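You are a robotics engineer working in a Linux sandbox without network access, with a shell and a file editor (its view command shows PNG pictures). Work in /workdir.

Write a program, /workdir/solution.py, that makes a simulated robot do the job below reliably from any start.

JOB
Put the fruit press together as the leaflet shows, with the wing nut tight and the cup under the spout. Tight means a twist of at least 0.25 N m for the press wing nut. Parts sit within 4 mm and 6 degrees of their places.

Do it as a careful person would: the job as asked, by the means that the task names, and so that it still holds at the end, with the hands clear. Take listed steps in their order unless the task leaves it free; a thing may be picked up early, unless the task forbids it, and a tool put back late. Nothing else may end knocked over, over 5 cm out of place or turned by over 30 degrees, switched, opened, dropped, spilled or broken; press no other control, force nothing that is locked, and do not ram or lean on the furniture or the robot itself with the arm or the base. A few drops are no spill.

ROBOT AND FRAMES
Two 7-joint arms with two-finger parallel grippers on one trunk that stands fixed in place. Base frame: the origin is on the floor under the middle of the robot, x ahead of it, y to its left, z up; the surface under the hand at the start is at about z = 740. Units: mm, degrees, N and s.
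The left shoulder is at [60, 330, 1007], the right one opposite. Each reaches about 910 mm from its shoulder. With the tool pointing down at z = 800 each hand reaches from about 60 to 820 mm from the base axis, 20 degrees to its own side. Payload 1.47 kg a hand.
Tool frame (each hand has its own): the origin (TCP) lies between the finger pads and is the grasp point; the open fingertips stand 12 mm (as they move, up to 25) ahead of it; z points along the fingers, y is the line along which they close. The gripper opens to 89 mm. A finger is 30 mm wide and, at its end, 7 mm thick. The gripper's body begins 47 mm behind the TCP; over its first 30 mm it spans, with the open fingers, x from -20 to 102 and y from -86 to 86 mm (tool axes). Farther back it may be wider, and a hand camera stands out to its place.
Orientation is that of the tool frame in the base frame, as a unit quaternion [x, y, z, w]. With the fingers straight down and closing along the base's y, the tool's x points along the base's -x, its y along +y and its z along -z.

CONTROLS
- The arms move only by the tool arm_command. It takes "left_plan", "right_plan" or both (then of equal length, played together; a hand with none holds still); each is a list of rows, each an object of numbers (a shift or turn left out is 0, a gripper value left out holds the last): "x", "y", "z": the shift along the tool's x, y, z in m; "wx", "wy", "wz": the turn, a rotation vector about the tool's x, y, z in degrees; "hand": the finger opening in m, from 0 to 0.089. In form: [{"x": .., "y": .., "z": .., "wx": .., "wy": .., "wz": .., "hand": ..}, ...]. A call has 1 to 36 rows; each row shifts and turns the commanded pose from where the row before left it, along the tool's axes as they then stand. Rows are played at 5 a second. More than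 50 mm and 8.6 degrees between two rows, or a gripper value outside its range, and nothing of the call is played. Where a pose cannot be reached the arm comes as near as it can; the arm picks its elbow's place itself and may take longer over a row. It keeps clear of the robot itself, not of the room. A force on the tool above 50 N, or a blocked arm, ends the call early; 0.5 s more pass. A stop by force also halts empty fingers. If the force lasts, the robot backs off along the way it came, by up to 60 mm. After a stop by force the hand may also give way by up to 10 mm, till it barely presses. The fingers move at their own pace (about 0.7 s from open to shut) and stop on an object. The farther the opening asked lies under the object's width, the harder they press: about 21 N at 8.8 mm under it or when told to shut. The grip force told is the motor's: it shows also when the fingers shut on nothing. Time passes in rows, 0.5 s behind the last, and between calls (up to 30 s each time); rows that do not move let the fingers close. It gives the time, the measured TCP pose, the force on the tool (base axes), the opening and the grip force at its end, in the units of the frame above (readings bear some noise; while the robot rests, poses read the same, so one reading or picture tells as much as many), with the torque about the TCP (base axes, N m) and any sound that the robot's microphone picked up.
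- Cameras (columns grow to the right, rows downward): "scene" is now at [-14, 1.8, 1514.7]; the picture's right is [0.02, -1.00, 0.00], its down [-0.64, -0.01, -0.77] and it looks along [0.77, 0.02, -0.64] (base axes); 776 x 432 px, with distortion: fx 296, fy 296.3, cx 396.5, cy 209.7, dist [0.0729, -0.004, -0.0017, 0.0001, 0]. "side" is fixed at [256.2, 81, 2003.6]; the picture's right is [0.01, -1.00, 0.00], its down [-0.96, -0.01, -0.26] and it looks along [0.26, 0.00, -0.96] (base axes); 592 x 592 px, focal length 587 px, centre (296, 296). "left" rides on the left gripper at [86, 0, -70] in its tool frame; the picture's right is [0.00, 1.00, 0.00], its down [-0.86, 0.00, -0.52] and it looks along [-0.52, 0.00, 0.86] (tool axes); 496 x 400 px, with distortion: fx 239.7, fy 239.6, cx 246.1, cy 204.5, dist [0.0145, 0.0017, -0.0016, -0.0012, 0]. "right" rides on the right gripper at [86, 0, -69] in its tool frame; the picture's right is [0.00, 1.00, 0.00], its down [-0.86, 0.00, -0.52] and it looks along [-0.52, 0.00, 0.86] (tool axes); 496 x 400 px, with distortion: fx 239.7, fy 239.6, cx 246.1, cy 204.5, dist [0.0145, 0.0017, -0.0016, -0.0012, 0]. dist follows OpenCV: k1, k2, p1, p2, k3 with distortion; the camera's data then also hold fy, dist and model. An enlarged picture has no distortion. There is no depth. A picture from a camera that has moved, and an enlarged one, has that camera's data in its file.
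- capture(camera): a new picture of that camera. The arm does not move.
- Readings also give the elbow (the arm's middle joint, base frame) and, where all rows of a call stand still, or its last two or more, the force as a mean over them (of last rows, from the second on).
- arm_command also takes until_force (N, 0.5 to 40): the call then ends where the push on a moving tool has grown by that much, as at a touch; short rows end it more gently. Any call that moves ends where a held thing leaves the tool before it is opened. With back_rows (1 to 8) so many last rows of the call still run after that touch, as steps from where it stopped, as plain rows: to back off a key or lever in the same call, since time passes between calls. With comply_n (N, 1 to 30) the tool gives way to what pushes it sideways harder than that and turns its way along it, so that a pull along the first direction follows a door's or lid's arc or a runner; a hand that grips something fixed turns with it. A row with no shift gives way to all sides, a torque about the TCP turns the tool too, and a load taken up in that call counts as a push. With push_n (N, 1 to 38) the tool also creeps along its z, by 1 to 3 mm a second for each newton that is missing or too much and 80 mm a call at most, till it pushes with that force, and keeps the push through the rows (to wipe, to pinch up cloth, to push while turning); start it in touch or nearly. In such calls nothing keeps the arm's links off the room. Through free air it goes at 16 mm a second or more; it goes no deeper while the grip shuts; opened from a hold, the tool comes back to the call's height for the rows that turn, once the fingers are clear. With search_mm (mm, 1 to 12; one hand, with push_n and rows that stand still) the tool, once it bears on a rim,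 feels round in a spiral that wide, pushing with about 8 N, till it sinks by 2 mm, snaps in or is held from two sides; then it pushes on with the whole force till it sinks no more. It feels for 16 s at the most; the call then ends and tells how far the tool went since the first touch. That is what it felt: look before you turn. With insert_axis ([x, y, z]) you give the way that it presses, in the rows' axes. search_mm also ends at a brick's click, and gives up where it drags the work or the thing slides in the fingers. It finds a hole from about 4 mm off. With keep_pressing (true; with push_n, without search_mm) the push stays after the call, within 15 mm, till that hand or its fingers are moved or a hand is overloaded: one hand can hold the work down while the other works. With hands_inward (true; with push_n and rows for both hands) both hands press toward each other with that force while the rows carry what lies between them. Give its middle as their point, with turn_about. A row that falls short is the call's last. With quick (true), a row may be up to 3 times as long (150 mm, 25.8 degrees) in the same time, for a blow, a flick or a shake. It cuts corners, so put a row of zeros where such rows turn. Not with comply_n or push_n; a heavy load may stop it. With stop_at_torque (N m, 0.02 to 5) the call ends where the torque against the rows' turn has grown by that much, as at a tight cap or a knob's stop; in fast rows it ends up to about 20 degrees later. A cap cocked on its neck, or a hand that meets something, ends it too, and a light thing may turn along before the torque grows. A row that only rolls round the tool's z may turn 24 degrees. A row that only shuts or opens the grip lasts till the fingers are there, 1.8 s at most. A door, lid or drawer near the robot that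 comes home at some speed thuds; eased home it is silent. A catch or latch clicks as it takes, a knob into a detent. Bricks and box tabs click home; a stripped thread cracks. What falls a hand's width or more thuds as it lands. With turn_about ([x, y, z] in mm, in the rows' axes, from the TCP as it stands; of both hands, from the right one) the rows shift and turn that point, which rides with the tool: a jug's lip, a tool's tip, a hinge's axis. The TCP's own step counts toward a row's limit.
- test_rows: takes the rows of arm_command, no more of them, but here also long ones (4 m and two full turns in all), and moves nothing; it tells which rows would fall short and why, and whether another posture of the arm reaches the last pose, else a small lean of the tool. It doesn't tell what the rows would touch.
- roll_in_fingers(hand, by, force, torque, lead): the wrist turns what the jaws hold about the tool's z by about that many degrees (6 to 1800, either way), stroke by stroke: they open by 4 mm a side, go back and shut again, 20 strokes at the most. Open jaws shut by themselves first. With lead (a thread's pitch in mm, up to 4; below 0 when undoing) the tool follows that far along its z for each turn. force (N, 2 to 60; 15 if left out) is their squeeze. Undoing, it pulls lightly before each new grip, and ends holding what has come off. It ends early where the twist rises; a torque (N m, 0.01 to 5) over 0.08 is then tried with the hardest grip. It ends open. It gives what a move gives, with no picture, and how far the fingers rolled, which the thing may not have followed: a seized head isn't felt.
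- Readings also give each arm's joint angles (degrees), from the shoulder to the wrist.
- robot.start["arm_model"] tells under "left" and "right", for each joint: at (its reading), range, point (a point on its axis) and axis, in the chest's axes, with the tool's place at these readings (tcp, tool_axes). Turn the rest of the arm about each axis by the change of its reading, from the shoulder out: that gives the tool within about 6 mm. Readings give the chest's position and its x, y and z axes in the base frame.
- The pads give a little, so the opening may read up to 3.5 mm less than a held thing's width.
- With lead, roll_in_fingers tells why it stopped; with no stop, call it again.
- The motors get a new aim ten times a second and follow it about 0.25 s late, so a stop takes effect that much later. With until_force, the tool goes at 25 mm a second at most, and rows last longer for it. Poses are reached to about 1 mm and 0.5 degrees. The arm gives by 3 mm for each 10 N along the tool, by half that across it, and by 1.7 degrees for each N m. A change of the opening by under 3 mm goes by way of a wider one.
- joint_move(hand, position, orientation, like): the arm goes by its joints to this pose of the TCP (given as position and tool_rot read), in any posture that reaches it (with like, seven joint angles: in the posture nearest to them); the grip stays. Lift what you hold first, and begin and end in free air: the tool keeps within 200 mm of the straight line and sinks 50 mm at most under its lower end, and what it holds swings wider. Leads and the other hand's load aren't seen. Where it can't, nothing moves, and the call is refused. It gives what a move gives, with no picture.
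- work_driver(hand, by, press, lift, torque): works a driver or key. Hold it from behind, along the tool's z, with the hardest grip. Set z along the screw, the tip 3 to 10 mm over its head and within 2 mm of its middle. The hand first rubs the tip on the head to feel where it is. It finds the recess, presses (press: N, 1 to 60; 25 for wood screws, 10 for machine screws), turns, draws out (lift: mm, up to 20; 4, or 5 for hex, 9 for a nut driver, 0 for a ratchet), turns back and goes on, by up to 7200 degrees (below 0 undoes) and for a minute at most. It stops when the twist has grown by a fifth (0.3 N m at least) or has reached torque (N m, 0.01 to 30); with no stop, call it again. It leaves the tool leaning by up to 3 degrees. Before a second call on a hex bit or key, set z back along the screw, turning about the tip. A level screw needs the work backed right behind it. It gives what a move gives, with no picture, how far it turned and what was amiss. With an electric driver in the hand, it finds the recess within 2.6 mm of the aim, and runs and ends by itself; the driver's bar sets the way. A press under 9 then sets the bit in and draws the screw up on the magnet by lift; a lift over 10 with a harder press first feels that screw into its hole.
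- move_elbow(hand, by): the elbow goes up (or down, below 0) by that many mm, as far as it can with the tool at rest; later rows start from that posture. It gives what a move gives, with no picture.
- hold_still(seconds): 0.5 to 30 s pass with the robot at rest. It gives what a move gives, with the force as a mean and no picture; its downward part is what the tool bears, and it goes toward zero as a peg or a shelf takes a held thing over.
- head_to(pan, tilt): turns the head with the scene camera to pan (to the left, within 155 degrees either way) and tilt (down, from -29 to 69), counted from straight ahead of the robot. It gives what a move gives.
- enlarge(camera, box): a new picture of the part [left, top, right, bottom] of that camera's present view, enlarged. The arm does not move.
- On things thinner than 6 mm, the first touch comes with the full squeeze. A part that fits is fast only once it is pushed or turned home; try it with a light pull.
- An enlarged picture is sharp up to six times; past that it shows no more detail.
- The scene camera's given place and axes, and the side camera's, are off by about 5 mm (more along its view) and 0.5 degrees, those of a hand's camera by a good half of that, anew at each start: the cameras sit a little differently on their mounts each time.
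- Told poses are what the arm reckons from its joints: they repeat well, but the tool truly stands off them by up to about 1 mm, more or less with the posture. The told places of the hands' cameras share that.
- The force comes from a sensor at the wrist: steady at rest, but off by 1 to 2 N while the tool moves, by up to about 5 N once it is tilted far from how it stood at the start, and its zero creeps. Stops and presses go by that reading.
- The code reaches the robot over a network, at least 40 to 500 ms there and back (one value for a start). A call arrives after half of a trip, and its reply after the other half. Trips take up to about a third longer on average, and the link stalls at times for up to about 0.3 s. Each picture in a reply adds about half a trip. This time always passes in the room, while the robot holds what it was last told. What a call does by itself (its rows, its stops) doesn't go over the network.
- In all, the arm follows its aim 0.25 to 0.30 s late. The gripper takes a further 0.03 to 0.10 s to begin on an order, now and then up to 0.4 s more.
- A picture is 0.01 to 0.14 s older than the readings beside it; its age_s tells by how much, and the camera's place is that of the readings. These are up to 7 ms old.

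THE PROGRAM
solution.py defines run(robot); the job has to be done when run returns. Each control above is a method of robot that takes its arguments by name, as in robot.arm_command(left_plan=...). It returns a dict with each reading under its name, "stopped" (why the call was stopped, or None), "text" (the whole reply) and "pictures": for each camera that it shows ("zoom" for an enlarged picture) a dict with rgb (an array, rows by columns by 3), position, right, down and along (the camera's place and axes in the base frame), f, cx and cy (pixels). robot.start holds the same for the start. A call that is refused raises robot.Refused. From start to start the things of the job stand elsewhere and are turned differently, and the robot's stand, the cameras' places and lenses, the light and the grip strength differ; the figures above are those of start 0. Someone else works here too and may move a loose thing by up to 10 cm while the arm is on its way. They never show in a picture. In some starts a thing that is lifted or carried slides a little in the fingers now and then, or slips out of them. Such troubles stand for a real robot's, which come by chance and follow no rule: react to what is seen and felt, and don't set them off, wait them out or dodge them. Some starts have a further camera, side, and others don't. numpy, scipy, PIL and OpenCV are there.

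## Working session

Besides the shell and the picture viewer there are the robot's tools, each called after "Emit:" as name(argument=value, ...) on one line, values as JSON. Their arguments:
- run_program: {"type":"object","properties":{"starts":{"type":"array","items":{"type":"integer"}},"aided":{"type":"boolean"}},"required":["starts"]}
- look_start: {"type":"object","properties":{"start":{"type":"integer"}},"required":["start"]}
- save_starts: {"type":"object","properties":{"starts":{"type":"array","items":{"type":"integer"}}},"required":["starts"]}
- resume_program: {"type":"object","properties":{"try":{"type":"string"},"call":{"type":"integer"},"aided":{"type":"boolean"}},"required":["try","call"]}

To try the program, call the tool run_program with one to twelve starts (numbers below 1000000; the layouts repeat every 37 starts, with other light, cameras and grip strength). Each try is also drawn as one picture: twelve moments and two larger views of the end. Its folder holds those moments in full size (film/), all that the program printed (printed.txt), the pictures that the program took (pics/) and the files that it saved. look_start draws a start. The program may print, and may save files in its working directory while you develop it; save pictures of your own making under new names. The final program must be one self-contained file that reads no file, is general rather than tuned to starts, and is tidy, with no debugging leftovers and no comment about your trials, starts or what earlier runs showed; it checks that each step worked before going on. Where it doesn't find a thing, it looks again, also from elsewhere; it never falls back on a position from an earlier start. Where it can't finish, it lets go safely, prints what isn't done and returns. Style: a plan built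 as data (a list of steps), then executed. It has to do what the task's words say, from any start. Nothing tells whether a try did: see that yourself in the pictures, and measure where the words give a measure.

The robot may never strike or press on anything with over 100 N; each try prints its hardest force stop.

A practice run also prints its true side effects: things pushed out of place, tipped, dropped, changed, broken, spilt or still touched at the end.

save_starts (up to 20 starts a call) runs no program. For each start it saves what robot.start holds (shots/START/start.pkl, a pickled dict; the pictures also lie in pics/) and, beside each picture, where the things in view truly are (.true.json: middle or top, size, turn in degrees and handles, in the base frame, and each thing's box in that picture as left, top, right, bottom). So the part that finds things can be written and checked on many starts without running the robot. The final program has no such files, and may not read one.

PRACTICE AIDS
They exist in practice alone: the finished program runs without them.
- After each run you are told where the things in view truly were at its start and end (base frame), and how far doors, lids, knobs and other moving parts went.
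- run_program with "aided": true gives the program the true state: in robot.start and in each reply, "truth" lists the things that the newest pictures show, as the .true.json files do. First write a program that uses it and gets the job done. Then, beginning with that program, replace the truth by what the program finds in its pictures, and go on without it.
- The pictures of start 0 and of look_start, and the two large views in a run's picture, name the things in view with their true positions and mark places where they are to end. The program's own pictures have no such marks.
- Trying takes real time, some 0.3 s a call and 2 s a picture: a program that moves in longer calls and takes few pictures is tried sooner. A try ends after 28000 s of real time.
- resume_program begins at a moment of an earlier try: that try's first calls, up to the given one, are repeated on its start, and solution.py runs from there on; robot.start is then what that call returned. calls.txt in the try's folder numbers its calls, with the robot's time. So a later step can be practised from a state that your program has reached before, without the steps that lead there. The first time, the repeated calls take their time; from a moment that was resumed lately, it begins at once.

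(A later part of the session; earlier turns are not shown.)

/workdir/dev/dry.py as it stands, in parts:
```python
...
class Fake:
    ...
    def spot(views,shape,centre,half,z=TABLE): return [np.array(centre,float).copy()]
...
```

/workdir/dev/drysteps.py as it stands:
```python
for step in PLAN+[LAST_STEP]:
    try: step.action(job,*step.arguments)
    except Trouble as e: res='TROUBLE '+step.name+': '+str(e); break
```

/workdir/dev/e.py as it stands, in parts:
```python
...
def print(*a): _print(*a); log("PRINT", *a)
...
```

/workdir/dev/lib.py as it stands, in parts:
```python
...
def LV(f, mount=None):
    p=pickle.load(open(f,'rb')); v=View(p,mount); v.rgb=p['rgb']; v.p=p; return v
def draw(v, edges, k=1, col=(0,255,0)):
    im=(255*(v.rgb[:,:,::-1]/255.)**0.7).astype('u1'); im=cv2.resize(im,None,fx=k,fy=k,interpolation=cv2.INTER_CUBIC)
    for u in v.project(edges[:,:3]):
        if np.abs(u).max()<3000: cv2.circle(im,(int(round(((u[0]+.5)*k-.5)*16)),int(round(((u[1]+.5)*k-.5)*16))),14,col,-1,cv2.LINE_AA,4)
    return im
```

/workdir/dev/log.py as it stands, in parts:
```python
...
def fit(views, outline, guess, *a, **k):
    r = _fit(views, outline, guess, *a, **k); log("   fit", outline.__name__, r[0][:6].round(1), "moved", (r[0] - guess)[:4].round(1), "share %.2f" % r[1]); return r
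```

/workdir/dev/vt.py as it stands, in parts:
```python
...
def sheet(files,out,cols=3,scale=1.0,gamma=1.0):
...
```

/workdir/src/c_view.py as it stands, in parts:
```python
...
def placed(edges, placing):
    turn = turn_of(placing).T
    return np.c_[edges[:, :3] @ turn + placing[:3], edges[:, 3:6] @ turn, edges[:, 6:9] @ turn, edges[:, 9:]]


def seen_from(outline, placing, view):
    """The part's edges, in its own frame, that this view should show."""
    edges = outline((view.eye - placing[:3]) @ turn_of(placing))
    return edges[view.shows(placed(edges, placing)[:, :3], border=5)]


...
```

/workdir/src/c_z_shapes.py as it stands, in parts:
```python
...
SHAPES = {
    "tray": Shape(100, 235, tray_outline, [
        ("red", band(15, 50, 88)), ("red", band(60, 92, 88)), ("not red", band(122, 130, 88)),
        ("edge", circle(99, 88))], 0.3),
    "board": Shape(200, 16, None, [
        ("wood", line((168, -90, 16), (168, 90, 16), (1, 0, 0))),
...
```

```bash
cd /workdir && cat src/f_job.py
```

```text
# ---------------------------------------------------------------------------- handling

NO_TILT = (0.0, 0.0, 0.0)


@dataclass
class Grip:
    """A hold on a part. The offset leads from the part's foot to the TCP: along the tool's
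    heading, across it and up. The fingertips' lowest corner stands `low` over the foot."""
    offset: np.ndarray
    lean: float
    width: float
    low: float

    def pose(self, foot, yaw, tilt=NO_TILT):
        along, across, up = self.offset
        position = foot[:3] + along * heading(yaw) + across * heading(yaw + 90) + up * UP
        return tipped(pose_of(position, yaw, self.lean), tilt, foot[:3])


# For each part: the width where it is gripped, the fingertips' height, the grip's places across.
HOLDS = {"plate": (50, 17, [0]), "spacer": (52, 4, [0]), "washer": (45, 2.5, [0]), "nut": (32.6, 3, [0]),
         "hoop": (27, 1.5, [70, -70]), "cup": (54, 27, [0]), "slat": (10, 99, [0])}
LEANS = (0, -12, -25, -38, 20, 32, 40)


def grips_for(kind):
    width, low, sides = HOLDS[kind]
    tip, grips = fingertip(width), []
    for lean, across in itertools.product(LEANS, sides):
        cos, sin, _ = heading(lean)
        along = tip * sin - np.clip(0.6 * lean, -12, 12) * cos
        if kind == "slat":
            spread = 16 * abs(sin) / cos - min(32 * cos, 16 * cos / max(abs(sin), 0.01))
            along = tip * sin - np.sign(lean) * (16 * cos + spread / 2)
        grips.append(Grip(np.array([along, across, low + tip * cos + 16 * abs(sin)]), lean, width, low))
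    return grips


@dataclass
class Target:
    """Where a part's foot is to go, through which shifts it gets there, with which yaws of the
    tool, what the hand may come near, how the part is tilted, how far it is turned there, and
    how far the hand may lean."""
    foot: np.ndarray
    shifts: list
    yaws: Sequence = range(0, 360, 10)
    ignore: tuple = ()
    tilt: Sequence = NO_TILT
    turn: float = 0.0
    most_lean: float = 90.0

    def rate(self, arm, grip):
        """The merit and the yaw of the most comfortable way there; below 0 there is none."""
        if abs(grip.lean) > self.most_lean:
            return -1.0, 0.0
        stops = [(shift, 0.0) for shift in [0.0, *self.shifts]]
        stops += [(0.0, share * self.turn) for share in (0.5, 1) if self.turn]
        yaws = arm.unwound([grip.pose(self.foot, yaw) for yaw in self.yaws])[:, 3]
        ways = np.array([[grip.pose(self.foot[:3] + shift, yaw + turn, self.tilt) for shift, turn in stops]
                         for yaw in yaws])
        merit = arm.merit(ways, min(grip.width + 26, 89), self.ignore)
        twist = np.abs(wrap(yaws + self.turn / 2 - bearing(self.foot[:3] - arm.shoulder)))
        best = np.argmax(np.where(merit > 0, merit + 10 - twist / 18, merit))
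        return merit[best], yaws[best]


def place_of(part):
    """A part's own place, as a target for the hand."""
    if part.kind == "slat":
        return Target(part.placing, [26 * UP], part.placing[3] + np.array([0, 180]), (part, "spindle", "basket"))
    yaws = part.placing[3] + np.array([0, 180]) if part.kind == "nut" else range(0, 360, 10)
    return Target(part.placing, [45 * UP], yaws, (part,))


def extent(part):
    """Points on the outside of a part."""
    shape = SHAPES[part.kind]
    rims = [rectangle(*shape.half, z, corner=0, spacing=8) if any(shape.half) else circle(shape.radius, z)[::2]
            for z in np.linspace(0, shape.height, 2 + int(shape.height // 50))]
    return placed(np.vstack(rims), part.placing)[:, :3]


@dataclass
class Hold:
    arm: Arm
    part: Part
    grip: Grip
    worth: float = 0.0

    @property
    def kept(self):
        return -4.5 < self.arm.width - self.grip.width < 2.5


class Hands:
    """Takes parts up, carries them and sets them down."""

    def __init__(self, bench):
        self.bench = bench
        self.hold = None

    def holds(self, parts, target):
        """All holds that serve both the place of one of the parts and the target."""
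        for arm, grip in itertools.product(self.bench.arms, grips_for(parts[0].kind)):
            there = target.rate(arm, grip)[0]
            for part in parts if there > 0 else ():
                merit = min(there, place_of(part).rate(arm, grip)[0])
                if merit > 0:
                    reach = length(part.placing[:2] - arm.shoulder[:2])
                    yield Hold(arm, part, grip, merit - 0.7 * abs(grip.lean) - reach / 25 - 6 * arm.parked)

    def best_hold(self, parts, target):
        return max(self.holds(parts, target), key=lambda hold: hold.worth, default=None)

    def choose(self, kind, target, stands=()):
        """A hold on a part of this kind that can bring it to the target.

        If there is none, the part is first moved to a place from which there is one.
        """
        parts = self.bench.loose(kind)
        if not parts:
            raise Trouble(f"no {kind} is in sight")
        return self.best_hold(parts, target) or self.relay(parts, target, stands)

    def fetch(self, kind, target, stands=()):
        hold = self.choose(kind, target, stands)
        self.take(hold)
        return hold.arm

    def stopovers(self, kind, near, stands=()):
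        """Parts as they would stand at the places where one can be left, the nearest first."""
        if kind == "slat":
            empty = set(SLOTS) - {slat.slot for slat in self.bench.parts}
            groups = [[Part(kind, self.bench.in_rack(slot), slot) for slot in empty],
                      [Part(kind, placing) for placing in stands]]
        else:
            groups = [[Part(kind, placing) for placing in self.bench.free_places(SHAPES[kind])]]
        return [part for group in groups for part in sorted(group, key=lambda p: length(p.placing[:2] - near[:2]))]

    def relay(self, parts, target, stands):
        kind = parts[0].kind
        for stopover in self.stopovers(kind, (parts[0].placing[:2] + target.foot[:2]) / 2 - (100, 0), stands)[:40]:
            first = self.best_hold(parts, place_of(stopover))
            second = first and self.best_hold([stopover], target)
            if second:
                self.take(first)
                self.set_down(stopover)
                return second
        raise Trouble(f"no hand can bring the {kind} to the press")

    def put_back(self):
        """Leaves the held part at a safe place near to where it came from."""
        hold = self.hold
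        for stopover in self.stopovers(hold.part.kind, hold.part.placing):
            if place_of(stopover).rate(hold.arm, hold.grip)[0] > 0:
                return self.set_down(stopover)
        raise Trouble(f"there is no room to leave the {hold.part.kind}")

    def set_down(self, stopover):
        target = place_of(stopover)
        seat = self.bring(target)
        self.insert(seat, 3, 9)
        self.bench.put(stopover, np.r_[stopover.placing[:3], seat[3], 0, 0])
        self.release(9 if stopover.kind == "slat" else 20, SHAPES[stopover.kind].height - self.hold.grip.low + 12)

    def take(self, hold):
        arm, part, grip = self.bench.use(hold.arm), hold.part, hold.grip
        opening = min(grip.width + 24, 89)
        if part.kind != "slat":
            self.bench.locate(arm, part, place_of(part).rate(arm, grip)[1])
        merit, yaw = place_of(part).rate(arm, grip)
        if merit <= 0:
            raise Trouble(f"the {part.kind} has moved out of the hand's reach")
        gate = moved(grip.pose(part.placing, yaw), (SHAPES[part.kind].height - grip.low + 9) * UP)
        arm.travel(gate, opening)
        if part.kind == "slat":
            yaw += self.sight_slat(arm, part)
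        elif length(self.bench.offset(arm, part.kind, part.placing)) > 3:
            raise Trouble(f"the {part.kind} has been moved")
        goal = grip.pose(part.placing, yaw)
        if arm.feel(goal, 4):
            arm.move(gate)
            raise Trouble(f"the fingers met something on their way to the {part.kind}")
        arm.grip(0)
        if not hold.kept:
            arm.grip(opening)
            arm.move(gate)
            self.bench.forget(part)
            raise Trouble(f"the fingers missed the {part.kind}")
        pose = arm.pose
        offset = pose[:3] - part.placing[:3]
        hold.grip = Grip(np.array([offset @ heading(pose[3]), grip.offset[1], offset[2]]), pose[4],
                         grip.width, grip.low)
        arm.load = (extent(part) - pose[:3]) @ axes_of(pose)
        self.hold = hold
        self.bench.forget(part)
        arm.move(moved(goal, place_of(part).shifts[-1]))
        self.check_hold()

    def sight_slat(self, arm, slat):
        """Corrects a slat's placing by a look from just above; gives the change of its yaw."""
        placing = self.bench.measure_slat(arm, slat.placing)
        if placing is None:
            self.bench.locate_rack(arm)
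            raise Trouble("the slat is not where it was")
        change = placing[3] - slat.placing[3]
        slat.placing = np.r_[placing[:3] + turn_of(placing) @ (105 * UP) - 105 * UP, placing[3], 0, 0]
        return change

    def check_hold(self):
        if not self.hold.kept:
            raise Trouble(f"the {self.hold.part.kind} slipped out of the fingers")

    def bring(self, target):
        """Carries the held part to the target's last shift; gives the pose at the target."""
        arm, grip = self.hold.arm, self.hold.grip
        seat = grip.pose(target.foot, target.rate(arm, grip)[1], target.tilt)
        arm.travel(moved(seat, target.shifts[-1]))
        self.check_hold()
        return seat

    def insert(self, seat, force, slack):
        """Lowers the held part to its seat, and feels round for the way in if it lands on a rim."""
        arm, start = self.hold.arm, self.hold.arm.aim.copy()
        place, searched, left = seat, False, math.inf
        while left > 2:
            arm.feel(np.r_[place[:2], seat[2] - 4, arm.aim[3:]], force)
            self.check_hold()
            before, left = left, arm.pose[2] - seat[2]
            if left > before - 2:
                if left < slack:
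                    return
                if searched:
                    arm.move(np.r_[arm.aim[:2], start[2:]], step=10)
                    raise Trouble(f"the {self.hold.part.kind} does not go home")
                arm.search(force, 7)
                place, searched, left = arm.aim, True, math.inf

    def release(self, spare, rise):
        arm, grip = self.hold.arm, self.hold.grip
        arm.grip(grip.width + spare)
        arm.load, self.hold = NO_LOAD, None
        arm.move(moved(arm.aim, rise * UP))

    def empty(self):
        """Leaves the hands empty; tells whether a part has got lost."""
        if self.hold is None:
            return False
        if self.hold.kept:
            self.put_back()
            return False
        self.release(25, 0)
        return True


class Fork:
    """The open fingers on both sides of the nut's hub, where they can drive its wings round."""
    OPENING, HEIGHT, LIFT = 46.0, 993.0, 42.0
    PLAY = 46.0

    def __init__(self, arm, press):
        self.arm, self.middle = arm, at(press, self.HEIGHT)
        self.last = bearing(self.middle - arm.shoulder) - 90
        self.placed = False
        for slant in (0, 3, 6, 9, 12):
            self.tilt = slant * heading(self.last)
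            if arm.ease(self.pose(self.last, self.LIFT)[None])[0] > 6:
                break

    def pose(self, yaw, lift=0.0):
        middle = self.middle + lift * UP
        return tipped(pose_of(middle, yaw), self.tilt, middle)

    def roll(self, start, end, step, lift=0.0):
        return [self.pose(yaw, lift) for yaw in (start, *sweep(start, end, step), end)]

    def straddle(self, wings):
        """Comes down between the wings, as far back as the wrist allows; tells whether it got there."""
        arm = self.arm
        first = self.last + 60 + (wings - self.PLAY / 2 - self.last - 60) % 180
        if self.placed:
            arm.arrive(arm.play(self.roll(arm.aim[3], first, 23, self.LIFT)))
        else:
            arm.travel(self.pose(first, self.LIFT), self.OPENING)
        self.placed = not arm.feel(self.pose(first), 6, step=10)
        if not self.placed:
            arm.move(self.pose(first, self.LIFT))
        return self.placed

    def drive(self, free, torque):
        """Makes one stroke, quickly while the nut runs free; tells whether it resists with this torque."""
        arm, idle = self.arm, self.arm.twist
        brake = np.clip(arm.aim[3] - self.PLAY / 2 - free, self.last, arm.aim[3])
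        seated = arm.play(self.roll(arm.aim[3], brake, 16) + self.roll(brake, self.last, 3), stop_at_torque=0.3)
        while seated and arm.twist - idle < torque and arm.aim[3] > self.last - 55:
            arm.play(self.roll(arm.aim[3], arm.aim[3] - 4, 2))
        return arm.twist - idle >= torque

    def back_off(self):
        """Turns back till the fingers stand clear of the wings."""
        self.arm.play(self.roll(self.arm.aim[3], self.arm.aim[3] + 12, 6))

    def leave(self):
        yaw = self.arm.aim[3] + 12
        self.arm.move(self.pose(yaw), self.pose(yaw, self.LIFT))
```

```bash
cd /workdir && cat src/g_steps.py; cat dev/log.py dev/e.py dev/st.py dev/lib.py dev/sub.py dev/mk.sh dev/f.sh dev/lg.sh dev/dryall.sh; ls dev tmp runs
```

```text
# ---------------------------------------------------------------------------- the steps

class Job:
    """The steps of the job. Each may be called again after trouble, and then does what is left."""
    FIRST_TURN = 130.0
    FREE_RUN = 2100.0
    TIGHT = 0.55

    def __init__(self, robot):
        self.bench = Bench(robot)
        self.room, self.hands = self.bench.room, Hands(self.bench)
        self.stack_top = TRAY_FLOOR
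        self.empty_pockets = list(range(12))
        self.wings = self.mark = self.cup_offset = None
        self.nut_turned = 0.0

    def press_for(self, arm):
        """The press as this arm has measured it."""
        return self.bench.press if arm.press is None else arm.press

    def recover(self, attempt):
        lost = self.hands.empty()
        if self.bench.rack is not None and (lost or attempt > 1):
            self.bench.survey()

    def look_around(self):
        if self.bench.press is None:
            self.bench.find_press()
        self.bench.measure_press()
        self.bench.survey()
        if self.bench.missing():
            raise Trouble(f"not in sight: {', '.join(self.bench.missing())}")

    def thread(self, kind, left):
        """Puts a plate, spacer or washer over the spindle, so that so many of its kind are left."""
        def target(press):
            return Target(at(press, self.stack_top), [(SPINDLE_TOP + 14 - self.stack_top) * UP],
                          ignore=("tray", "stack"))

        if self.bench.wanted[kind] > left:
            arm = self.hands.fetch(kind, target(self.bench.press))
            self.hands.insert(self.hands.bring(target(self.press_for(arm))), 8, 16)
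            self.stack_top += SHAPES[kind].height
            self.bench.wanted[kind] -= 1
            self.room.things["stack"] = [Prism(self.bench.press, self.stack_top, 26)]
            self.hands.release(20, SPINDLE_TOP + 30 - self.stack_top)

    # ---- the slats

    @staticmethod
    def pocket(press, index):
        """The placing of a slat in this pocket, counted anticlockwise from the spout."""
        out = press[3] + 30 * index
        return placing_of(press[:3] + POCKET_RADIUS * heading(out), TRAY_FLOOR, out + 90)

    def pocket_target(self, press, index, slant, gate=(0, 0, 0)):
        """The way into a pocket, from a gate: outward, along and up from just over its mouth."""
        placing, above = self.pocket(press, index), (POCKET_TOP + 14 - TRAY_FLOOR) * UP
        along = heading(placing[3])
        shift = gate[0] * heading(placing[3] - 90) + gate[1] * along + gate[2] * UP
        return Target(placing[:3], [above, above + shift], placing[3] + np.array([0, 180]),
                      ("spindle", "stack", "basket"), -slant * along)

    def slant_for(self, index):
        """How far a slat has to lean inward for a hand to reach this pocket."""
        for slant in (0.0, 2.0, 4.0):
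            target = self.pocket_target(self.bench.press, index, slant)
            holds = itertools.product(self.bench.arms, grips_for("slat"))
            if any(target.rate(arm, grip)[0] > 2 for arm, grip in holds):
                return slant
        return 6.0

    def next_pocket(self):
        """Of the present half of the ring, the first pocket that the fewest slats can reach."""
        def choice(index):
            target = self.pocket_target(self.bench.press, index, self.slant_for(index))
            return len({hold.part for hold in self.hands.holds(self.bench.loose("slat"), target)})

        return min((index for index in self.empty_pockets if index // 6 == self.empty_pockets[0] // 6), key=choice)

    def stand_slat(self, left):
        """Stands a slat in a pocket, so that so many pockets are left empty."""
        if len(self.empty_pockets) == left:
            return
        if not self.bench.loose("slat"):
            raise Trouble("no slat is in sight")
        if len(self.empty_pockets) == 12:
            self.bench.locate_rack(self.bench.by_distance(self.bench.rack)[0])
        index = self.next_pocket()
        slant = self.slant_for(index)
        stands = [self.pocket(self.bench.press, other) for other in self.empty_pockets if other != index]
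        arm = self.hands.fetch("slat", self.pocket_target(self.bench.press, index, slant), stands)
        press, grip = self.press_for(arm), self.hands.hold.grip
        for gate in ((0, 0, 100), (10, 34, 0), (10, -34, 0), (38, 0, 0), (0, 0, 0)):
            target = self.pocket_target(press, index, slant, gate)
            merit, yaw = target.rate(arm, grip)
            if merit > 0 and arm.clearance(grip.pose(target.foot + target.shifts[-1], yaw, target.tilt)[None])[0] > 9:
                break
        seat = self.hands.bring(target)
        if arm.feel(moved(seat, target.shifts[0]), 4):
            arm.move(moved(seat, target.shifts[-1]))
            raise Trouble("the slat meets something on its way to the pocket")
        self.hands.insert(seat, 6, 10)
        self.hands.release(9, 28)
        if self.bench.measure_slat(arm, self.pocket(press, index)) is None:
            raise Trouble("the slat does not stand in its pocket")
        self.empty_pockets.remove(index)
        self.room.things["basket"].append(SHAPES["slat"].solid(self.pocket(self.bench.press, index)))

    def fit_hoop(self):
        def target(press):
            return Target(at(press, HOOP_FOOT), [(SPINDLE_TOP + 16 - HOOP_FOOT) * UP],
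                          ignore=("spindle", "stack", "basket"), most_lean=5)

        if self.bench.wanted["hoop"]:
            arm = self.hands.fetch("hoop", target(self.bench.press))
            self.hands.insert(self.hands.bring(target(self.press_for(arm))), 10, 9)
            self.bench.wanted["hoop"] = 0
            self.room.things["basket"] = [SHAPES["hoop"].solid(placing_of(self.bench.press, HOOP_FOOT))]
            self.hands.release(9, 60)

    # ---- the wing nut

    def start_nut(self):
        """Sets the nut on the spindle and turns it till it holds against a pull."""
        def target(press):
            return Target(at(press, NUT_START), [18 * UP], ignore=("spindle", "stack"), turn=-self.FIRST_TURN)

        if not self.bench.wanted["nut"]:
            return
        arm = self.hands.fetch("nut", target(self.bench.press))
        press, grip = self.press_for(arm), self.hands.hold.grip
        seat = self.hands.bring(target(press))
        for searched in (False, True):
            arm.feel(moved(seat, -4 * UP), 4, step=2.5)
            if searched:
                arm.search(6, 6)
            self.hands.check_hold()
            foot = at(press[:2] + (arm.aim - seat)[:2], arm.pose[2] - grip.offset[2] - 1.5)
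            poses = [grip.pose(foot - turn * PITCH / 360 * UP, seat[3] - turn)
                     for turn in np.linspace(0, self.FIRST_TURN, 18)]
            jammed = arm.play(poses, stop_at_torque=0.3)
            if not jammed and arm.feel(moved(arm.aim, 7 * UP), 5, step=2):
                self.wings, self.nut_turned = arm.aim[3], self.FIRST_TURN
                self.bench.wanted["nut"] = 0
                self.room.things["nut"] = [SHAPES["nut"].solid(placing_of(press, NUT_START))]
                return self.hands.release(14, Fork.LIFT)
            arm.play([moved(pose, 3 * UP) for pose in poses[::-1] if pose[3] >= arm.aim[3]] + [moved(seat, 8 * UP)])
        arm.move(moved(seat, 18 * UP))
        raise Trouble("the nut does not take on the thread")

    def tighten_nut(self):
        """Drives the nut down, half a turn a stroke, and turns it tight."""
        arm = self.bench.use(self.bench.by_distance(self.bench.press)[0])
        fork, tight = Fork(arm, self.press_for(arm)), False
        for _ in range(20):
            if not fork.straddle(self.wings):
                self.wings += 90
                continue
            wings = arm.aim[3] + fork.PLAY / 2
            tight = fork.drive(self.FREE_RUN - self.nut_turned, self.TIGHT)
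            self.wings = arm.aim[3] + fork.PLAY
            self.nut_turned += wings - self.wings
            fork.back_off()
            if tight:
                break
        fork.leave()
        if not tight:
            raise Trouble("the nut does not get tight")
        if self.nut_turned < (NUT_START - NUT_SEAT - 3) / PITCH * 360:
            raise Trouble("the nut jams before it is down")

    # ---- the cup

    def set_cup(self):
        """Sets the cup on the board before the spout and slides it under."""
        out = heading(self.bench.press[3])

        def target(foot):
            return Target(at(foot, BOARD_TOP), [24 * out, 24 * out + 30 * UP], ignore=("board",))

        if self.bench.wanted["cup"]:
            expected = target(self.bench.press[:3] + CUP_DISTANCE * out)
            hold = self.hands.choose("cup", expected)
            self.mark = self.bench.locate_mark(hold.arm)
            self.hands.take(hold)
            self.slide_cup(hold.arm, target(self.mark))
        if length(self.cup_offset) > 3.5:
            raise Trouble("the cup is not on its ring")

    def slide_cup(self, arm, target):
        seat = self.hands.bring(target)
        arm.feel(moved(seat, target.shifts[0] - 5 * UP), 2, step=2.5)
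        seat[2] = arm.pose[2] + 1.2
        arm.move(moved(seat, target.shifts[0]))
        if arm.feel(seat, 4):
            arm.move(moved(seat, target.shifts[0]), moved(seat, target.shifts[1]))
            raise Trouble("the cup does not go under the spout")
        arm.feel(moved(seat, -4 * UP), 2, step=1.5)
        self.bench.wanted["cup"] = 0
        self.room.things["cup"] = [SHAPES["cup"].solid(self.mark)]
        seat[2] = arm.pose[2]
        self.hands.release(26, 40)
        for _ in range(2):
            self.cup_offset = self.bench.offset(arm, "cup", self.mark)
            if not 2 < length(self.cup_offset) < 12:
                return
            arm.feel(moved(seat, self.cup_offset), 4)
            arm.grip(0)
            arm.feel(seat, 6)
            arm.grip(80)
            arm.move(moved(seat, 40 * UP))
        self.cup_offset = self.bench.offset(arm, "cup", self.mark)

    def clear_hands(self):
        self.hands.empty()
        for arm in self.bench.arms:
            arm.park()


# ---------------------------------------------------------------------------- the plan

@dataclass
class Step:
    name: str
    action: Callable
    arguments: tuple = ()


PLAN = [
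    Step("find the press and its parts", Job.look_around),
    Step("put the pressing plate on the spindle", Job.thread, ("plate", 0)),
    *(Step(f"put spacer {number} on the spindle", Job.thread, ("spacer", 3 - number)) for number in (1, 2, 3)),
    *(Step(f"stand slat {number} in its pocket", Job.stand_slat, (12 - number,)) for number in range(1, 13)),
    Step("fit the hoop over the slats", Job.fit_hoop),
    Step("put the washer on the spindle", Job.thread, ("washer", 0)),
    Step("start the wing nut", Job.start_nut),
    Step("tighten the wing nut", Job.tighten_nut),
    Step("slide the cup under the spout", Job.set_cup),
]
LAST_STEP = Step("take the hands away", Job.clear_hands)
ATTEMPTS = 5


def carry_out(job, step):
    for attempt in range(ATTEMPTS):
        try:
            if attempt:
                job.recover(attempt)
            step.action(job, *step.arguments)
            return True
        except Trouble as trouble:
            print(f"{step.name}: {trouble}")
    return False


def run(robot):
    job = Job(robot)
    left = list(itertools.dropwhile(lambda step: carry_out(job, step), PLAN))
    if not carry_out(job, LAST_STEP):
        left.append(LAST_STEP)
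    print("Not done: " + "; ".join(step.name for step in left) if left else "The press is put together.")

# ======== dev only
import pickle as _pk, time as _tm
_logf = open('log.txt', 'w', buffering=1)
def log(*a): _logf.write(" ".join(map(str, a)) + "\n")
_call = Link.call
LAST = [None]
def _logged(self, control, **a):
    r = _call(self, control, **a)
    Link.n = getattr(Link, "n", 0) + 1; LAST[0] = r
    for k, p in r.get("pictures", {}).items():
        q = dict(p); q["cam"] = a.get("camera"); q["truth"] = r.get("truth"); q["readings"] = {k: v for k, v in self.readings.items() if k not in ("pictures", "text", "truth", "arm_model")}
        _pk.dump(q, open("p%03d.pkl" % Link.n, "wb"))
    if control == "arm_command":
        h = "left" if "left_plan" in a else "right"
        e = Rotation.from_quat(r[h + "_tool_rot"]).as_euler("ZYX", degrees=True); e[2] = wrap(e[2] - 180)
        extra = [l for l in r["text"].split("\n") if not l.startswith(("left", "right", "time_s", "chest", "head", "stopped in"))]
        log("  #%d t%.0f %s n%d %s p%s e%s F%s M%s w%s %s %s" % (Link.n, r["time_s"], h[0], len(a[h + "_plan"]), {k[:7]: v for k, v in a.items() if "plan" not in k and k != "insert_axis"} or "", r[h + "_position"], e.round(1), r[h + "_force"], r[h + "_moment"], r[h + "_grip_width"], (r["stopped"] or "").replace("the force on the tool changed by as much as was asked; the commanded pose now", "TOUCH@").split("@")[0].replace("stopped in ", "").replace(" (right hand)", "").replace(" (left hand)", "")[:200], extra or ""))
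    else:
        log("  #%d %s %s" % (Link.n, control, {k: np.round(v).tolist() if k in ("position", "pan") else v for k, v in a.items() if k not in ("orientation", "like")}), *([r["stopped"]] if r.get("stopped") else []))
    return r
Link.call = _logged
np.set_printoptions(suppress=True, linewidth=200, precision=2)
import sys as _sys, types as _ty, io as _io, base64 as _b64, zlib as _zl, traceback as _tb
def _register():
    m = _ty.ModuleType("sol"); m.__dict__.update(globals()); _sys.modules["sol"] = m
    for v in list(globals().values()):
        if isinstance(v, type) and v.__module__ in (__name__, "builtins", "sol") and v.__name__ in globals() and getattr(v, "__qualname__", "") not in dir(__builtins__) and not v.__module__.startswith(("scipy", "coll")):
            try: v.__module__ = "sol"
            except TypeError: pass
def save_state(job):
    _register(); link = job.bench.link; robot, readings = link.robot, link.readings; link.robot = link.readings = None
    ims = [a.lens.image for a in job.bench.arms]
    for a in job.bench.arms: a.lens.image = None
    try: _pk.dump(job, open("state_%d.pkl" % Link.n, "wb"))
    finally: link.robot, link.readings = robot, readings
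    log("STATE", Link.n)
def load_state(robot):
    _register(); job = _pk.loads(_zl.decompress(_b64.b64decode(STATE))); Link.n = STATE_N
    job.bench.link.robot, job.bench.link.readings = robot, robot.start
    for a in job.bench.arms: log("resumed off", (a.pose - a.aim).round(1)); a.aim = a.pose
    return job
def truth(job, *names):
    for t in job.bench.link.readings.get("truth", []):
        if any(n in t.get("name", "") for n in names): log("   truth", t)
_fit, _best_fit = fit, best_fit
def best_fit(view, outline, guess, *a):
    global fit
    keep, fit = fit, _fit
    r = _best_fit(view, outline, guess, *a); fit = keep
    log("   fit", outline.__name__, r[0][:6].round(1), "moved", (r[0] - guess)[:4].round(1), "share %.2f" % r[1]); return r
def fit(views, outline, guess, *a, **k):
    r = _fit(views, outline, guess, *a, **k); log("   fit", outline.__name__, r[0][:6].round(1), "moved", (r[0] - guess)[:4].round(1), "share %.2f" % r[1]); return r
_bring = Hands.bring
def bring(self, target):
    seat = _bring(self, target); arm = self.hold.arm
    pts = arm.pose[:3] + np.vstack([arm.load, arm.load + [10, 10, 0], arm.load - [10, 10, 0]]) @ axes_of(arm.pose).T
    if INHAND:
        arm.look(pts); _pk.dump((arm.load, self.hold.grip.offset, self.hold.part.kind, arm.mount, arm.pose), open("h%03d.pkl" % Link.n, "wb"))
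        mid = (arm.pose[:3] + arm.load @ axes_of(arm.pose).T); mid = (mid.max(0) + mid.min(0)) / 2
        near = sorted(LAST[0].get("truth") or [], key=lambda t: length(np.array(t["centre"]) - mid))[:1]
        for t in near: log("   INHAND", self.hold.part.kind, t["name"], ((t["centre"] - mid) @ turn_of(placing_of((0, 0), 0, arm.pose[3]))).round(1), "tilt", t["tilt"])
    return seat
Hands.bring = bring
INHAND = True
_leave = Fork.leave
def leave(self):
    _leave(self); self.arm.look(); log("   NUTPIC", self.middle, self.arm.mount)
Fork.leave = leave
_print = print
def print(*a): _print(*a); log("PRINT", *a)
def run(robot):
    job = Job(robot) if STATE is None else load_state(robot)
    for k, step in enumerate(PLAN + [LAST_STEP]):
        if k < getattr(job, "done", 0): continue
        log("==", step.name); t = _tm.time()
        try: ok = carry_out(job, step)
        except Exception as e: print("CRASH", step.name, repr(e)); log(_tb.format_exc()); return
        if not ok: print("GAVE UP", step.name); return
        job.done = k + 1; log("real %.0f" % (_tm.time() - t)); save_state(job)
    job.bench.link.picture("scene", View(job.bench.link.picture("scene"), job.bench.head_mount).box_round(np.vstack([around(job.bench.press, 180, z) for z in (740, 990)])))
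# exec: load_job(statefile) gives a Job offline
exec(open('/workdir/dev/lib.py').read())
class _U(pickle.Unpickler):
    def find_class(s,m,n): return globals()[n] if m=='sol' else super().find_class(m,n)
def load_job(f): return _U(open(f,'rb')).load()
import glob as _g, pickle, sys, json
for _f in sorted(_g.glob('/workdir/src/[a-z]_*.py')): exec(compile(open(_f).read(), _f, 'exec'))
sys.path.insert(0,'/workdir/dev')
from vt import sheet
np.set_printoptions(suppress=True, linewidth=200, precision=2)
def LV(f, mount=None):
    p=pickle.load(open(f,'rb')); v=View(p,mount); v.rgb=p['rgb']; v.p=p; return v
def draw(v, edges, k=1, col=(0,255,0)):
    im=(255*(v.rgb[:,:,::-1]/255.)**0.7).astype('u1'); im=cv2.resize(im,None,fx=k,fy=k,interpolation=cv2.INTER_CUBIC)
    for u in v.project(edges[:,:3]):
        if np.abs(u).max()<3000: cv2.circle(im,(int(round(((u[0]+.5)*k-.5)*16)),int(round(((u[1]+.5)*k-.5)*16))),14,col,-1,cv2.LINE_AA,4)
    return im
def sub(f,a,b,n=1):
    f='/workdir/'+f; s=open(f).read(); assert s.count(a)==n,(f,a,s.count(a)); open(f,'w').write(s.replace(a,b))
def cut(f,a,b,new):
    "replace from the start of a up to the start of b"
    f='/workdir/'+f; s=open(f).read(); assert s.count(a)==1,(f,a,s.count(a)); i=s.index(a); j=s.index(b,i) if b else len(s); open(f,'w').write(s[:i]+new+s[j:])
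#!/bin/bash
# dev/mk.sh runfile [statefile]
cd /workdir
cat src/[a-z]_*.py dev/log.py > solution.py
if [ -n "$2" ]; then python3 - "$2" >> solution.py <<'P'
import sys,base64,zlib,re
print('STATE = %r\nSTATE_N = %s'%(base64.b64encode(zlib.compress(open(sys.argv[1],'rb').read())),re.search(r'state_(\d+)',sys.argv[1]).group(1)))
P
else echo "STATE = None" >> solution.py; fi
cat $1 >> solution.py
python3 -m py_compile solution.py
#!/bin/bash
sed -e "s/{'camera': '\([a-z]*\)'.*/\1/" -e 's/  */ /g' -e 's/_outline//' -e "s/{'until_f': \([0-9]*\)}/u\1/" -e 's/; the commanded.*//' -e "s/{'stop_at': 0.3}/T/" -e 's/the torque grew by the amount asked/TQ/' | cut -c1-${1:-150}
#!/bin/bash
# dev/lg.sh run from-pattern nlines
grep -A${3:-40} -m1 -- "$2" /workdir/runs/$1/log.txt | sed -e 's/ M\[[^]]*\]//' -e "s/{'camera': '\([a-z]*\)'.*/\1/" -e 's/  */ /g' -e 's/_outline//' -e "s/{'until_f': \([0-9]*\)}/u\1/" | cut -c1-${4:-170}
#!/bin/bash
cd /workdir; export OMP_NUM_THREADS=1 OPENBLAS_NUM_THREADS=1
(timeout 560 python3 dev/dry.py $1 $2 0 2 4 6 7 8 10 12 14 16 > tmp/d1.txt 2>&1 &  timeout 560 python3 dev/dry.py $1 $2 1 3 5 9 11 13 15 17 18 19 > tmp/d2.txt 2>&1; wait); sort -n tmp/d1.txt tmp/d2.txt
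dev:
dry.py
dryall.sh
drysteps.py
e.py
f.sh
layouts.py
lg.sh
lib.py
log.py
mk.sh
shape.py
st.py
sub.py
vt.py
xcore.py

runs:
002_start0
003_start19
004_start19
005_start19
006_start19
007_start1
007_start2
007_start4
007_start7
008_start3
009_start3
010_start1
011_start1
012_start1
013_start1
014_start1
015_start1
016_start1
017_start1
018_start1
019_start0
019_start9
020_start0
020_start9
021_start0
021_start12
021_start5
021_start9
022_start41
022_start44
022_start47
022_start55

tmp:
cal.py
d1.txt
d2.txt
ih.py
layouts.pkl
m0.png
m1.png
mont.py
o.py
s.png
s1.png
sz.py
t.py
t1.py
t2.py
t3.py
t4.py
t5.py
t9.py
```

```bash
cd /workdir && head -70 runs/022_start41/log.txt | dev/f.sh 170; ls runs/022_start41 | head -60; cat runs/022_start41/printed.txt | head -20
```

```text
== find the press and its parts
 #1 t2 l n4 p[449.6, -13.4, 1130.5] e[179.9 0. 0. ] F[0.1, 0.0, 0.2] M[0.01, 0.02, 0.0] w88.7 
 #2 joint_move {'hand': 'left', 'position': [187.0, 602.0, 1200.0]}
 #3 t8 r n10 p[455.9, -451.1, 1130.3] e[179.7 0.2 -0. ] F[0.3, 0.0, 0.0] M[0.0, 0.04, 0.0] w88.7 
 #4 joint_move {'hand': 'right', 'position': [356.0, -382.0, 1200.0]}
 #5 head_to {'pan': 0.0, 'tilt': 55.0}
 #6 capture scene
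 #7 enlarge scene
 #8 joint_move {'hand': 'right', 'position': [401.0, -338.0, 1130.0]}
 #9 t19 r n4 p[400.1, -338.2, 1019.5] e[-116.5 0.1 0.1] F[-0.1, -0.1, 0.2] M[0.02, 0.0, 0.0] w88.7 
 #10 enlarge right
 #11 t23 r n16 p[403.0, -253.3, 1070.0] e[-1.3 -0. -0.2] F[-0.1, 0.0, 0.0] M[0.01, -0.02, 0.0] w88.7 
 #12 enlarge right
 #13 t27 r n16 p[400.3, -338.7, 1020.5] e[113.6 -0.2 -0.1] F[-0.1, 0.0, 0.1] M[0.01, -0.01, 0.01] w88.7 
 #14 move_elbow {'hand': 'right', 'by': 200.0}
 #15 enlarge right
 fit tray [ 398. -331.7 740. 85.3 0. 0. ] moved [-3.1 1.8 0. -2.7] share 0.36
 fit ring [ 397.9 -332.1 740. 84.3 0. 0. ] moved [-0.1 -0.4 0. -1. ] share 0.41
PRINT find the press and its parts: the right camera cannot make out the press
 #16 t36 r n30 p[400.7, -338.3, 1020.2] e[-116.2 -0.4 -0.2] F[-0.2, 0.2, 0.1] M[-0.01, -0.02, 0.0] w88.7 
 #17 enlarge right
 #18 t40 r n16 p[402.8, -254.1, 1069.3] e[-1.6 -0.1 -0.1] F[0.2, 0.0, 0.1] M[-0.01, 0.04, -0.01] w88.7 
 #19 enlarge right
 #20 t44 r n16 p[400.5, -338.2, 1020.0] e[113.4 -0.1 -0.2] F[-0.1, 0.2, 0.1] M[-0.02, 0.0, 0.0] w88.7 
 #21 enlarge right
 fit tray [ 398.1 -331.5 740. 85. 0. 0. ] moved [-3. 1.9 0. -3. ] share 0.34
 fit ring [ 397.6 -332.6 740. 86.3 0. 0. ] moved [-0.5 -1.1 0. 1.3] share 0.37
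PRINT find the press and its parts: the right camera cannot make out the press
 #22 t51 r n30 p[400.4, -337.8, 1019.8] e[-116.7 0.2 -0.1] F[0.1, 0.2, -0.1] M[-0.02, 0.01, 0.0] w88.7 
 #23 enlarge right
 #24 t55 r n16 p[403.0, -253.1, 1069.4] e[-1.5 0.3 -0.2] F[0.3, 0.2, 0.1] M[-0.02, 0.03, 0.0] w88.7 
 #25 enlarge right
 #26 t59 r n16 p[400.8, -337.7, 1019.7] e[113.7 0. 0. ] F[-0.1, 0.2, 0.1] M[-0.02, -0.01, 0.0] w88.7 
 #27 enlarge right
 fit tray [ 398. -331.7 740. 85.1 0. 0. ] moved [-3.1 1.8 0. -2.9] share 0.32
 fit ring [ 397.7 -332.5 740. 86.6 0. 0. ] moved [-0.3 -0.8 0. 1.5] share 0.34
PRINT find the press and its parts: the right camera cannot make out the press
 #28 t66 r n30 p[400.7, -338.5, 1020.2] e[-116.2 0.2 -0.1] F[-0.3, -0.1, 0.1] M[0.02, -0.04, 0.0] w88.7 
 #29 enlarge right
 #30 t70 r n16 p[402.7, -253.0, 1069.9] e[-1.5 -0.2 -0.3] F[0.1, 0.1, 0.0] M[-0.01, 0.01, -0.01] w88.7 
 #31 enlarge right
 #32 t74 r n16 p[400.8, -338.3, 1019.7] e[113.6 -0.4 0.1] F[0.2, 0.3, 0.1] M[-0.03, 0.03, 0.01] w88.7 
 #33 enlarge right
 fit tray [ 395. -328.5 740. 86.5 0. 0. ] moved [ 1. 2.6 0. -1.5] share 0.76
 fit ring [ 395.1 -328.5 740. 86.5 0. 0. ] moved [ 0.1 -0. 0. -0. ] share 0.74
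 #34 t76 r n4 p[400.8, -337.9, 1130.2] e[113.7 0.4 -0.1] F[0.1, 0.0, -0.1] M[0.01, 0.02, -0.01] w88.7 
 #35 joint_move {'hand': 'right', 'position': [187.0, -602.0, 1200.0]}
 #36 joint_move {'hand': 'left', 'position': [296.0, -133.0, 1130.0]}
 #37 t84 l n6 p[349.8, -239.2, 1019.0] e[-158.1 0.1 0. ] F[0.2, -0.3, -0.2] M[0.04, 0.02, 0.01] w88.7 
 #38 enlarge left
 #39 t88 l n14 p[454.2, -264.7, 1069.8] e[-83.2 -25. -0. ] F[0.1, -0.3, 0.5] M[0.08, 0.03, 0.01] w88.7 
 #40 enlarge left
 #41 t92 l n19 p[349.3, -239.0, 1020.2] e[32. 0.1 0.1] F[0.2, 0.2, 0.3] M[-0.02, 0.03, 0.0] w88.7 
 #42 enlarge left
 fit tray [ 392.7 -330.5 740. 86.3 0. 0. ] moved [-2.6 0.2 0. -0.2] share 0.90
 fit ring [ 392.7 -330.5 740. 86.2 0. 0. ] moved [-0.1 -0. 0. -0.1] share 0.92
 #43 t95 l n6 p[296.6, -133.7, 1130.4] e[32. 0.1 0.1] F[-0.2, -0.9, 0.4] M[0.13, -0.05, 0.0] w88.7 
 #44 joint_move {'hand': 'left', 'position': [187.0, 602.0, 1200.0]}
 #45 head_to {'pan': -40.0, 'tilt': 55.0}
 #46 capture scene
 #47 enlarge scene
 #48 enlarge scene
 #49 joint_move {'hand': 'right', 'position': [555.0, -328.0, 1130.0]}
 #50 t112 r n5 p[554.5, -328.6, 1010.1] e[ 0.2 -0.1 -0. ] F[0.0, 0.2, 0.4] M[-0.01, 0.0, 0.0] w88.7 
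 #51 capture right
 #52 t114 r n8 p[554.9, -88.8, 1010.2] e[25.9 0.2 -0.2] F[0.0, 0.0, 0.5] M[0.0, 0.01, 0.0] w88.7 
 #53 capture right
 #54 t118 r n13 p[555.2, -569.0, 1009.2] e[-25.8 -0.1 0.2] F[0.0, 0.0, 0.1] M[0.01, 0.0, 0.0] w88.7 
 #55 capture right
real 119
calls.txt
film
film.png
h064.pkl
h076.pkl
h088.pkl
h101.pkl
h120.pkl
h132.pkl
h144.pkl
h157.pkl
h170.pkl
h182.pkl
h197.pkl
h210.pkl
h222.pkl
h235.pkl
h247.pkl
h259.pkl
h276.pkl
h288.pkl
h300.pkl
h370.pkl
log.txt
p006.pkl
p007.pkl
p010.pkl
p012.pkl
p015.pkl
p017.pkl
p019.pkl
p021.pkl
p023.pkl
p025.pkl
p027.pkl
p029.pkl
p031.pkl
p033.pkl
p038.pkl
p040.pkl
p042.pkl
p046.pkl
p047.pkl
p048.pkl
p051.pkl
p053.pkl
p055.pkl
p057.pkl
p059.pkl
p064.pkl
p069.pkl
p071.pkl
p076.pkl
p081.pkl
p083.pkl
p088.pkl
p093.pkl
p095.pkl
p101.pkl
p110.pkl
find the press and its parts: the right camera cannot make out the press
find the press and its parts: the right camera cannot make out the press
find the press and its parts: the right camera cannot make out the press
```

```bash
cd /workdir && cat dev/dry.py; cat tmp/cal.py | head -40; cat dev/vt.py | head -40
```

```text
# kinematic dry run of the planning on saved layouts (dev only): python3 dev/dry.py seed jitter starts...
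exec(open('/workdir/dev/lib.py').read())
import time, copy, traceback
LAY=pickle.load(open('/workdir/tmp/layouts.pkl','rb'))
class Fake:
    class Refused(Exception): pass
    def __init__(s,n):
        s.start=pickle.load(open(f'/workdir/shots/{n}/start.pkl','rb')); s.r={k:v for k,v in s.start.items() if k!='pictures'}; s.t=0; s.calls=0; s.pics=0
    def out(s,stopped=None):
        s.calls+=1; s.t+=0.9
        for a in s.job.bench.arms:
            s.r[a.side+'_elbow']=np.array(a.posture(a.aim[None])[3][0,-1]); s.r[a.side+'_joint angles']=[0]*7
        return dict(s.r,stopped=stopped)
    def arm_command(s,**k):
        for h in('left','right'):
            for row in k.get(h+'_plan',[]):
                R=Rotation.from_quat(s.r[h+'_tool_rot']); d=np.array([row.get(c,0) for c in 'xyz'])*1000; w=np.array([row.get('w'+c,0) for c in 'xyz'])
                assert length(d)<=50 and (length(w)<=8.6 or length(w[:2])<1e-6 and abs(w[2])<=24),(d,w)
                s.r[h+'_position']=s.r[h+'_position']+R.apply(d); s.r[h+'_tool_rot']=(R*Rotation.from_rotvec(w,degrees=True)).as_quat(); s.t+=max(0.2,length(d)/25*('until_force' in k))
                if 'hand' in row: s.r[h+'_grip_width']=row['hand']*1000 or s.w
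        if 'until_force' in k and k['until_force']==5: return s.out('pull')
        if k.get('stop_at_torque') and s.job.nut_turned>2000: s.seated=True; return s.out('torque')
        if getattr(s,'seated',0):
            for h in('left','right'): s.r[h+'_moment']=[0,0,1.0]
        return s.out()
    def joint_move(s,hand,position,orientation,like): s.r[hand+'_position']=np.array(position); s.r[hand+'_tool_rot']=orientation; s.t+=2.5; return s.out()
    def move_elbow(s,**k): s.t-=0.9; return s.out()
def stub(job,robot,d):
    b=job.bench
    def find_press():
        job.clear_hands(); b.set_press(d['press'].copy())
    def survey():
        job.clear_hands(); b.room.things.pop('unseen',None)
        if b.rack is not None: return
        for p in d['leaflet']: b.room.things['leaflet']=[Leaflet(p,p[3])]
        b.put_rack(d['rack'].copy())
        for k in b.wanted:
            for p in d[k]: b.put(Part(k,p),p.copy())
    b.find_press=find_press; b.survey=survey
    for a in b.arms:
        def look(points=None): robot.pics+=1
        a.look=look; a.search=lambda *x:None
    g=globals()
    def spot(views,shape,centre,half,z=TABLE): return [np.array(centre,float).copy()]
    g['spot']=spot; g['fit']=lambda views,outline,guess,freedom,spans=None,mount=None:(guess.copy(),1.0,mount)
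    g['best_fit']=lambda view,outline,guess,*a:(guess.copy(),1.0)
    take=Hands.take
    def take2(hold,*a,**k):
        robot.w=hold.grip.width; job.note.append('%s%s%+d'%(hold.part.kind[:2],hold.arm.side[0].upper(),hold.grip.lean) if hold.part.kind!='slat' else '%s%s'%(hold.arm.side[0].upper(),hold.grip.lean or '')); return take(job.hands,hold,*a,**k)
    job.hands.take=take2; job.note=[]
    sd=Hands.set_down
    def sd2(s): job.note.append('>'); return sd(job.hands,s)
    job.hands.set_down=sd2
def layout(n,rng,jit):
    d=copy.deepcopy(LAY[n])
    if n==4: d['cup']=[placing_of((225,-271))]
    if jit:
        sh=np.r_[rng.uniform(-jit,jit)*0.5,rng.uniform(-jit,jit)*1.5,0,0,0,0]
        for k,v in d.items():
            for p in (v if isinstance(v,list) else [v]): p+=sh
    return d
if __name__=='__main__':
    rng=np.random.default_rng(int(sys.argv[1]))
    for n in map(int,sys.argv[3:]):
        d=layout(n,rng,float(sys.argv[2])); robot=Fake(n); job=robot.job=Job(robot); stub(job,robot,d); t=time.time(); res='ok'
        exec(open('/workdir/dev/drysteps.py').read())
        print(n,d['press'][:2].round(),res,'sim%d calls%d pics%d cpu%d'%(robot.t,robot.calls,robot.pics,time.time()-t),' '.join(job.note),flush=True)
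exec(open('/workdir/dev/lib.py').read()); exec(open('/workdir/dev/shape.py').read())
R='/workdir/runs/006_start19/'; R4='/workdir/runs/004_start19/'
def ring(Ro,Ri,z=0):
    e=[]
    for k in range(12):
        side=np.vstack([line((Ro,-16,z),(Ro,16,z),(1,0,0),-1),line((Ri,-12,z),(Ri,12,z),(1,0,0),1)])
        e.append(placed(side,placing_of((0,0),0,30*k)))
    return np.vstack(e)
V=[LV(R+n+'.pkl') for n in ('b0','b1','b2')]+[LV(R4+n+'.pkl') for n in ('b1','b3','b6','b7')]
T=[LV(R+n+'.pkl') for n in ('t0','t1','t2')]+V[3:5]
f=lambda x,eye: placed(ring(x[4],x[5]),placing_of(x,x[2],x[3]))
g=lambda x,eye: circ(x,x[6],975,-1)
x,m=shapefit([(V,f),(T,g)],np.array([516,183,837,-90.8,79.7,60.5,5]),(3,2,1,.6,.6),np.zeros(6))
ims=[draw(v,np.vstack([f(x,0),g(x,0)[::3]])) for v in (V[0],V[5],T[0])]
h=lambda y,eye: circ(x,y[0],y[1],-1)
y,_=shapefit([(V,h)],np.array([99,830.]),(5,3,2,1),m,False)
N=[LV(R+'n0.pkl'),LV(R+'n1.pkl'),LV(R4+'n1.pkl'),LV(R4+'r1.pkl')]
h=lambda y,eye: np.vstack([circ(y,y[3],y[2]),circ(y,y[4],y[2],1)])
y,_=shapefit([(N[:3],h)],np.array([377,379,765,17,7.5]),(6,4,3,2,1,.6),m,False)
def wing(w,eye):
    return placed(np.vstack([line((s*w[1],-2,w[2]),(s*w[1],2,w[2]),(s,0,0),1,1) for s in (1,-1)]+[line((s*25,t*w[3],w[2]),(s*44,t*w[3],w[2]),(0,t,0),1) for s in (1,-1) for t in (1,-1)]),placing_of(y,0,w[0]))
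def box(w):
    return np.vstack([placed(rectangle((w[1]-w[5])/2,w[3],z,0),placing_of(y[:2]+s*(w[1]+w[5])/2*heading(w[0])[:2],0,w[0])) for s in (1,-1) for z in (w[2],w[4])])
ims+=[draw(v,np.vstack([h(y,0)[::2],circ(y,y[3],740)[::2],box([-28,47.5,772,4.5,746,14])])) for v in N[:3]]
sheet(ims,'/workdir/tmp/s.png',3)
import pickle, cv2, numpy as np
def load(f): return pickle.load(open(f,'rb'))
def proj(p, P):
    A=np.array([p['right'],p['down'],p['along']]); v=(np.asarray(P,float)-p['position'])@A.T
    x=v[...,0]/v[...,2]; y=v[...,1]/v[...,2]
    if p.get('dist') is not None:
        k1,k2,p1,p2,k3=p['dist']; r=x*x+y*y; g=1+k1*r+k2*r*r
        x,y=x*g+2*p1*x*y+p2*(r+2*x*x), y*g+p1*(r+2*y*y)+2*p2*x*y
    return np.stack([p['f']*x+p['cx'],p.get('fy',p['f'])*y+p['cy']],-1)
def back(p,u,z):
    u=np.asarray(u,float); d=(u[0]-p['cx'])/p['f']*p['right']+(u[1]-p['cy'])/p['f']*p['down']+p['along']
    return p['position']+d*(z-p['position'][2])/d[2]
def ortho(p,c,z,half,s):
    g=np.arange(-half,half,s); X=c[0]-g[:,None]+0*g[None]; Y=c[1]-g[None]+0*g[:,None]
    u=proj(p,np.stack([X,Y,0*X+z],-1)).astype('f4')
    return cv2.remap(p['rgb'][:,:,::-1],u[...,0],u[...,1],cv2.INTER_CUBIC)
def sheet(files,out,cols=3,scale=1.0,gamma=1.0):
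    ims=[cv2.imread(f) if isinstance(f,str) else f for f in files]
    h=max(i.shape[0] for i in ims); w=max(i.shape[1] for i in ims)
    ims=[cv2.copyMakeBorder(i,0,h-i.shape[0],0,w-i.shape[1],0) for i in ims]
    while len(ims)%cols: ims.append(0*ims[0])
    m=np.vstack([np.hstack(ims[i:i+cols]) for i in range(0,len(ims),cols)])
    if gamma!=1: m=(255*(m/255.)**gamma).astype('u1')
    if scale!=1: m=cv2.resize(m,None,fx=scale,fy=scale,interpolation=cv2.INTER_AREA if scale<1 else cv2.INTER_CUBIC)
    cv2.imwrite(out,m)
if __name__=='__main__':
    import sys
    sheet(sys.argv[4:],'/workdir/tmp/s.png',int(sys.argv[1]),float(sys.argv[2]),float(sys.argv[3]))
```

```bash
cd /workdir && cat > tmp/c41.py <<'E'
exec(open('/workdir/dev/st.py').read())
R='runs/022_start41/'
V=[LV(R+'p%03d.pkl'%n) for n in (10,12,15)]
print([ (t['name'],t['centre'],t['yaw']) for t in V[0].p['truth'] if 'base' in t['name']])
g=np.array([395.1,-328.5,740,86.5,0,0])
for v in V: print([s[:2] for s in spot([v],SHAPES['tray'],g,40)])
p,s,m=fit(V,tray_outline,g,(6,6,0,4,0,0),(6,4,2.5),np.zeros(6)); print(p,s,m)
p,s,m=fit(V,ring_outline,p,(4,4,0,2,0,0),(4,2,1,.7),np.zeros(6)); print(p,s,m)
sheet([draw(v,placed(seen_from(tray_outline,p,v),p)) for v in V],'tmp/s.png',3)
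E
python3 tmp/c41.py
```

```text
[('fruit press base', [396.0, -292.0, 857.0], 86.0)]
[array([ 402.37, -333.05])]
[array([ 395.28, -328.32])]
[array([ 392.92, -330.68])]
[ 395.01 -328.35  740.     86.62    0.      0.  ] 0.7694038245219348 [ 4.15 -1.07  4.48 -0.34  0.2  -0.55]
[ 395.05 -328.36  740.     86.59    0.      0.  ] 0.7291666666666666 [ 4.36 -0.79  4.91 -0.24  0.16 -0.55]
```

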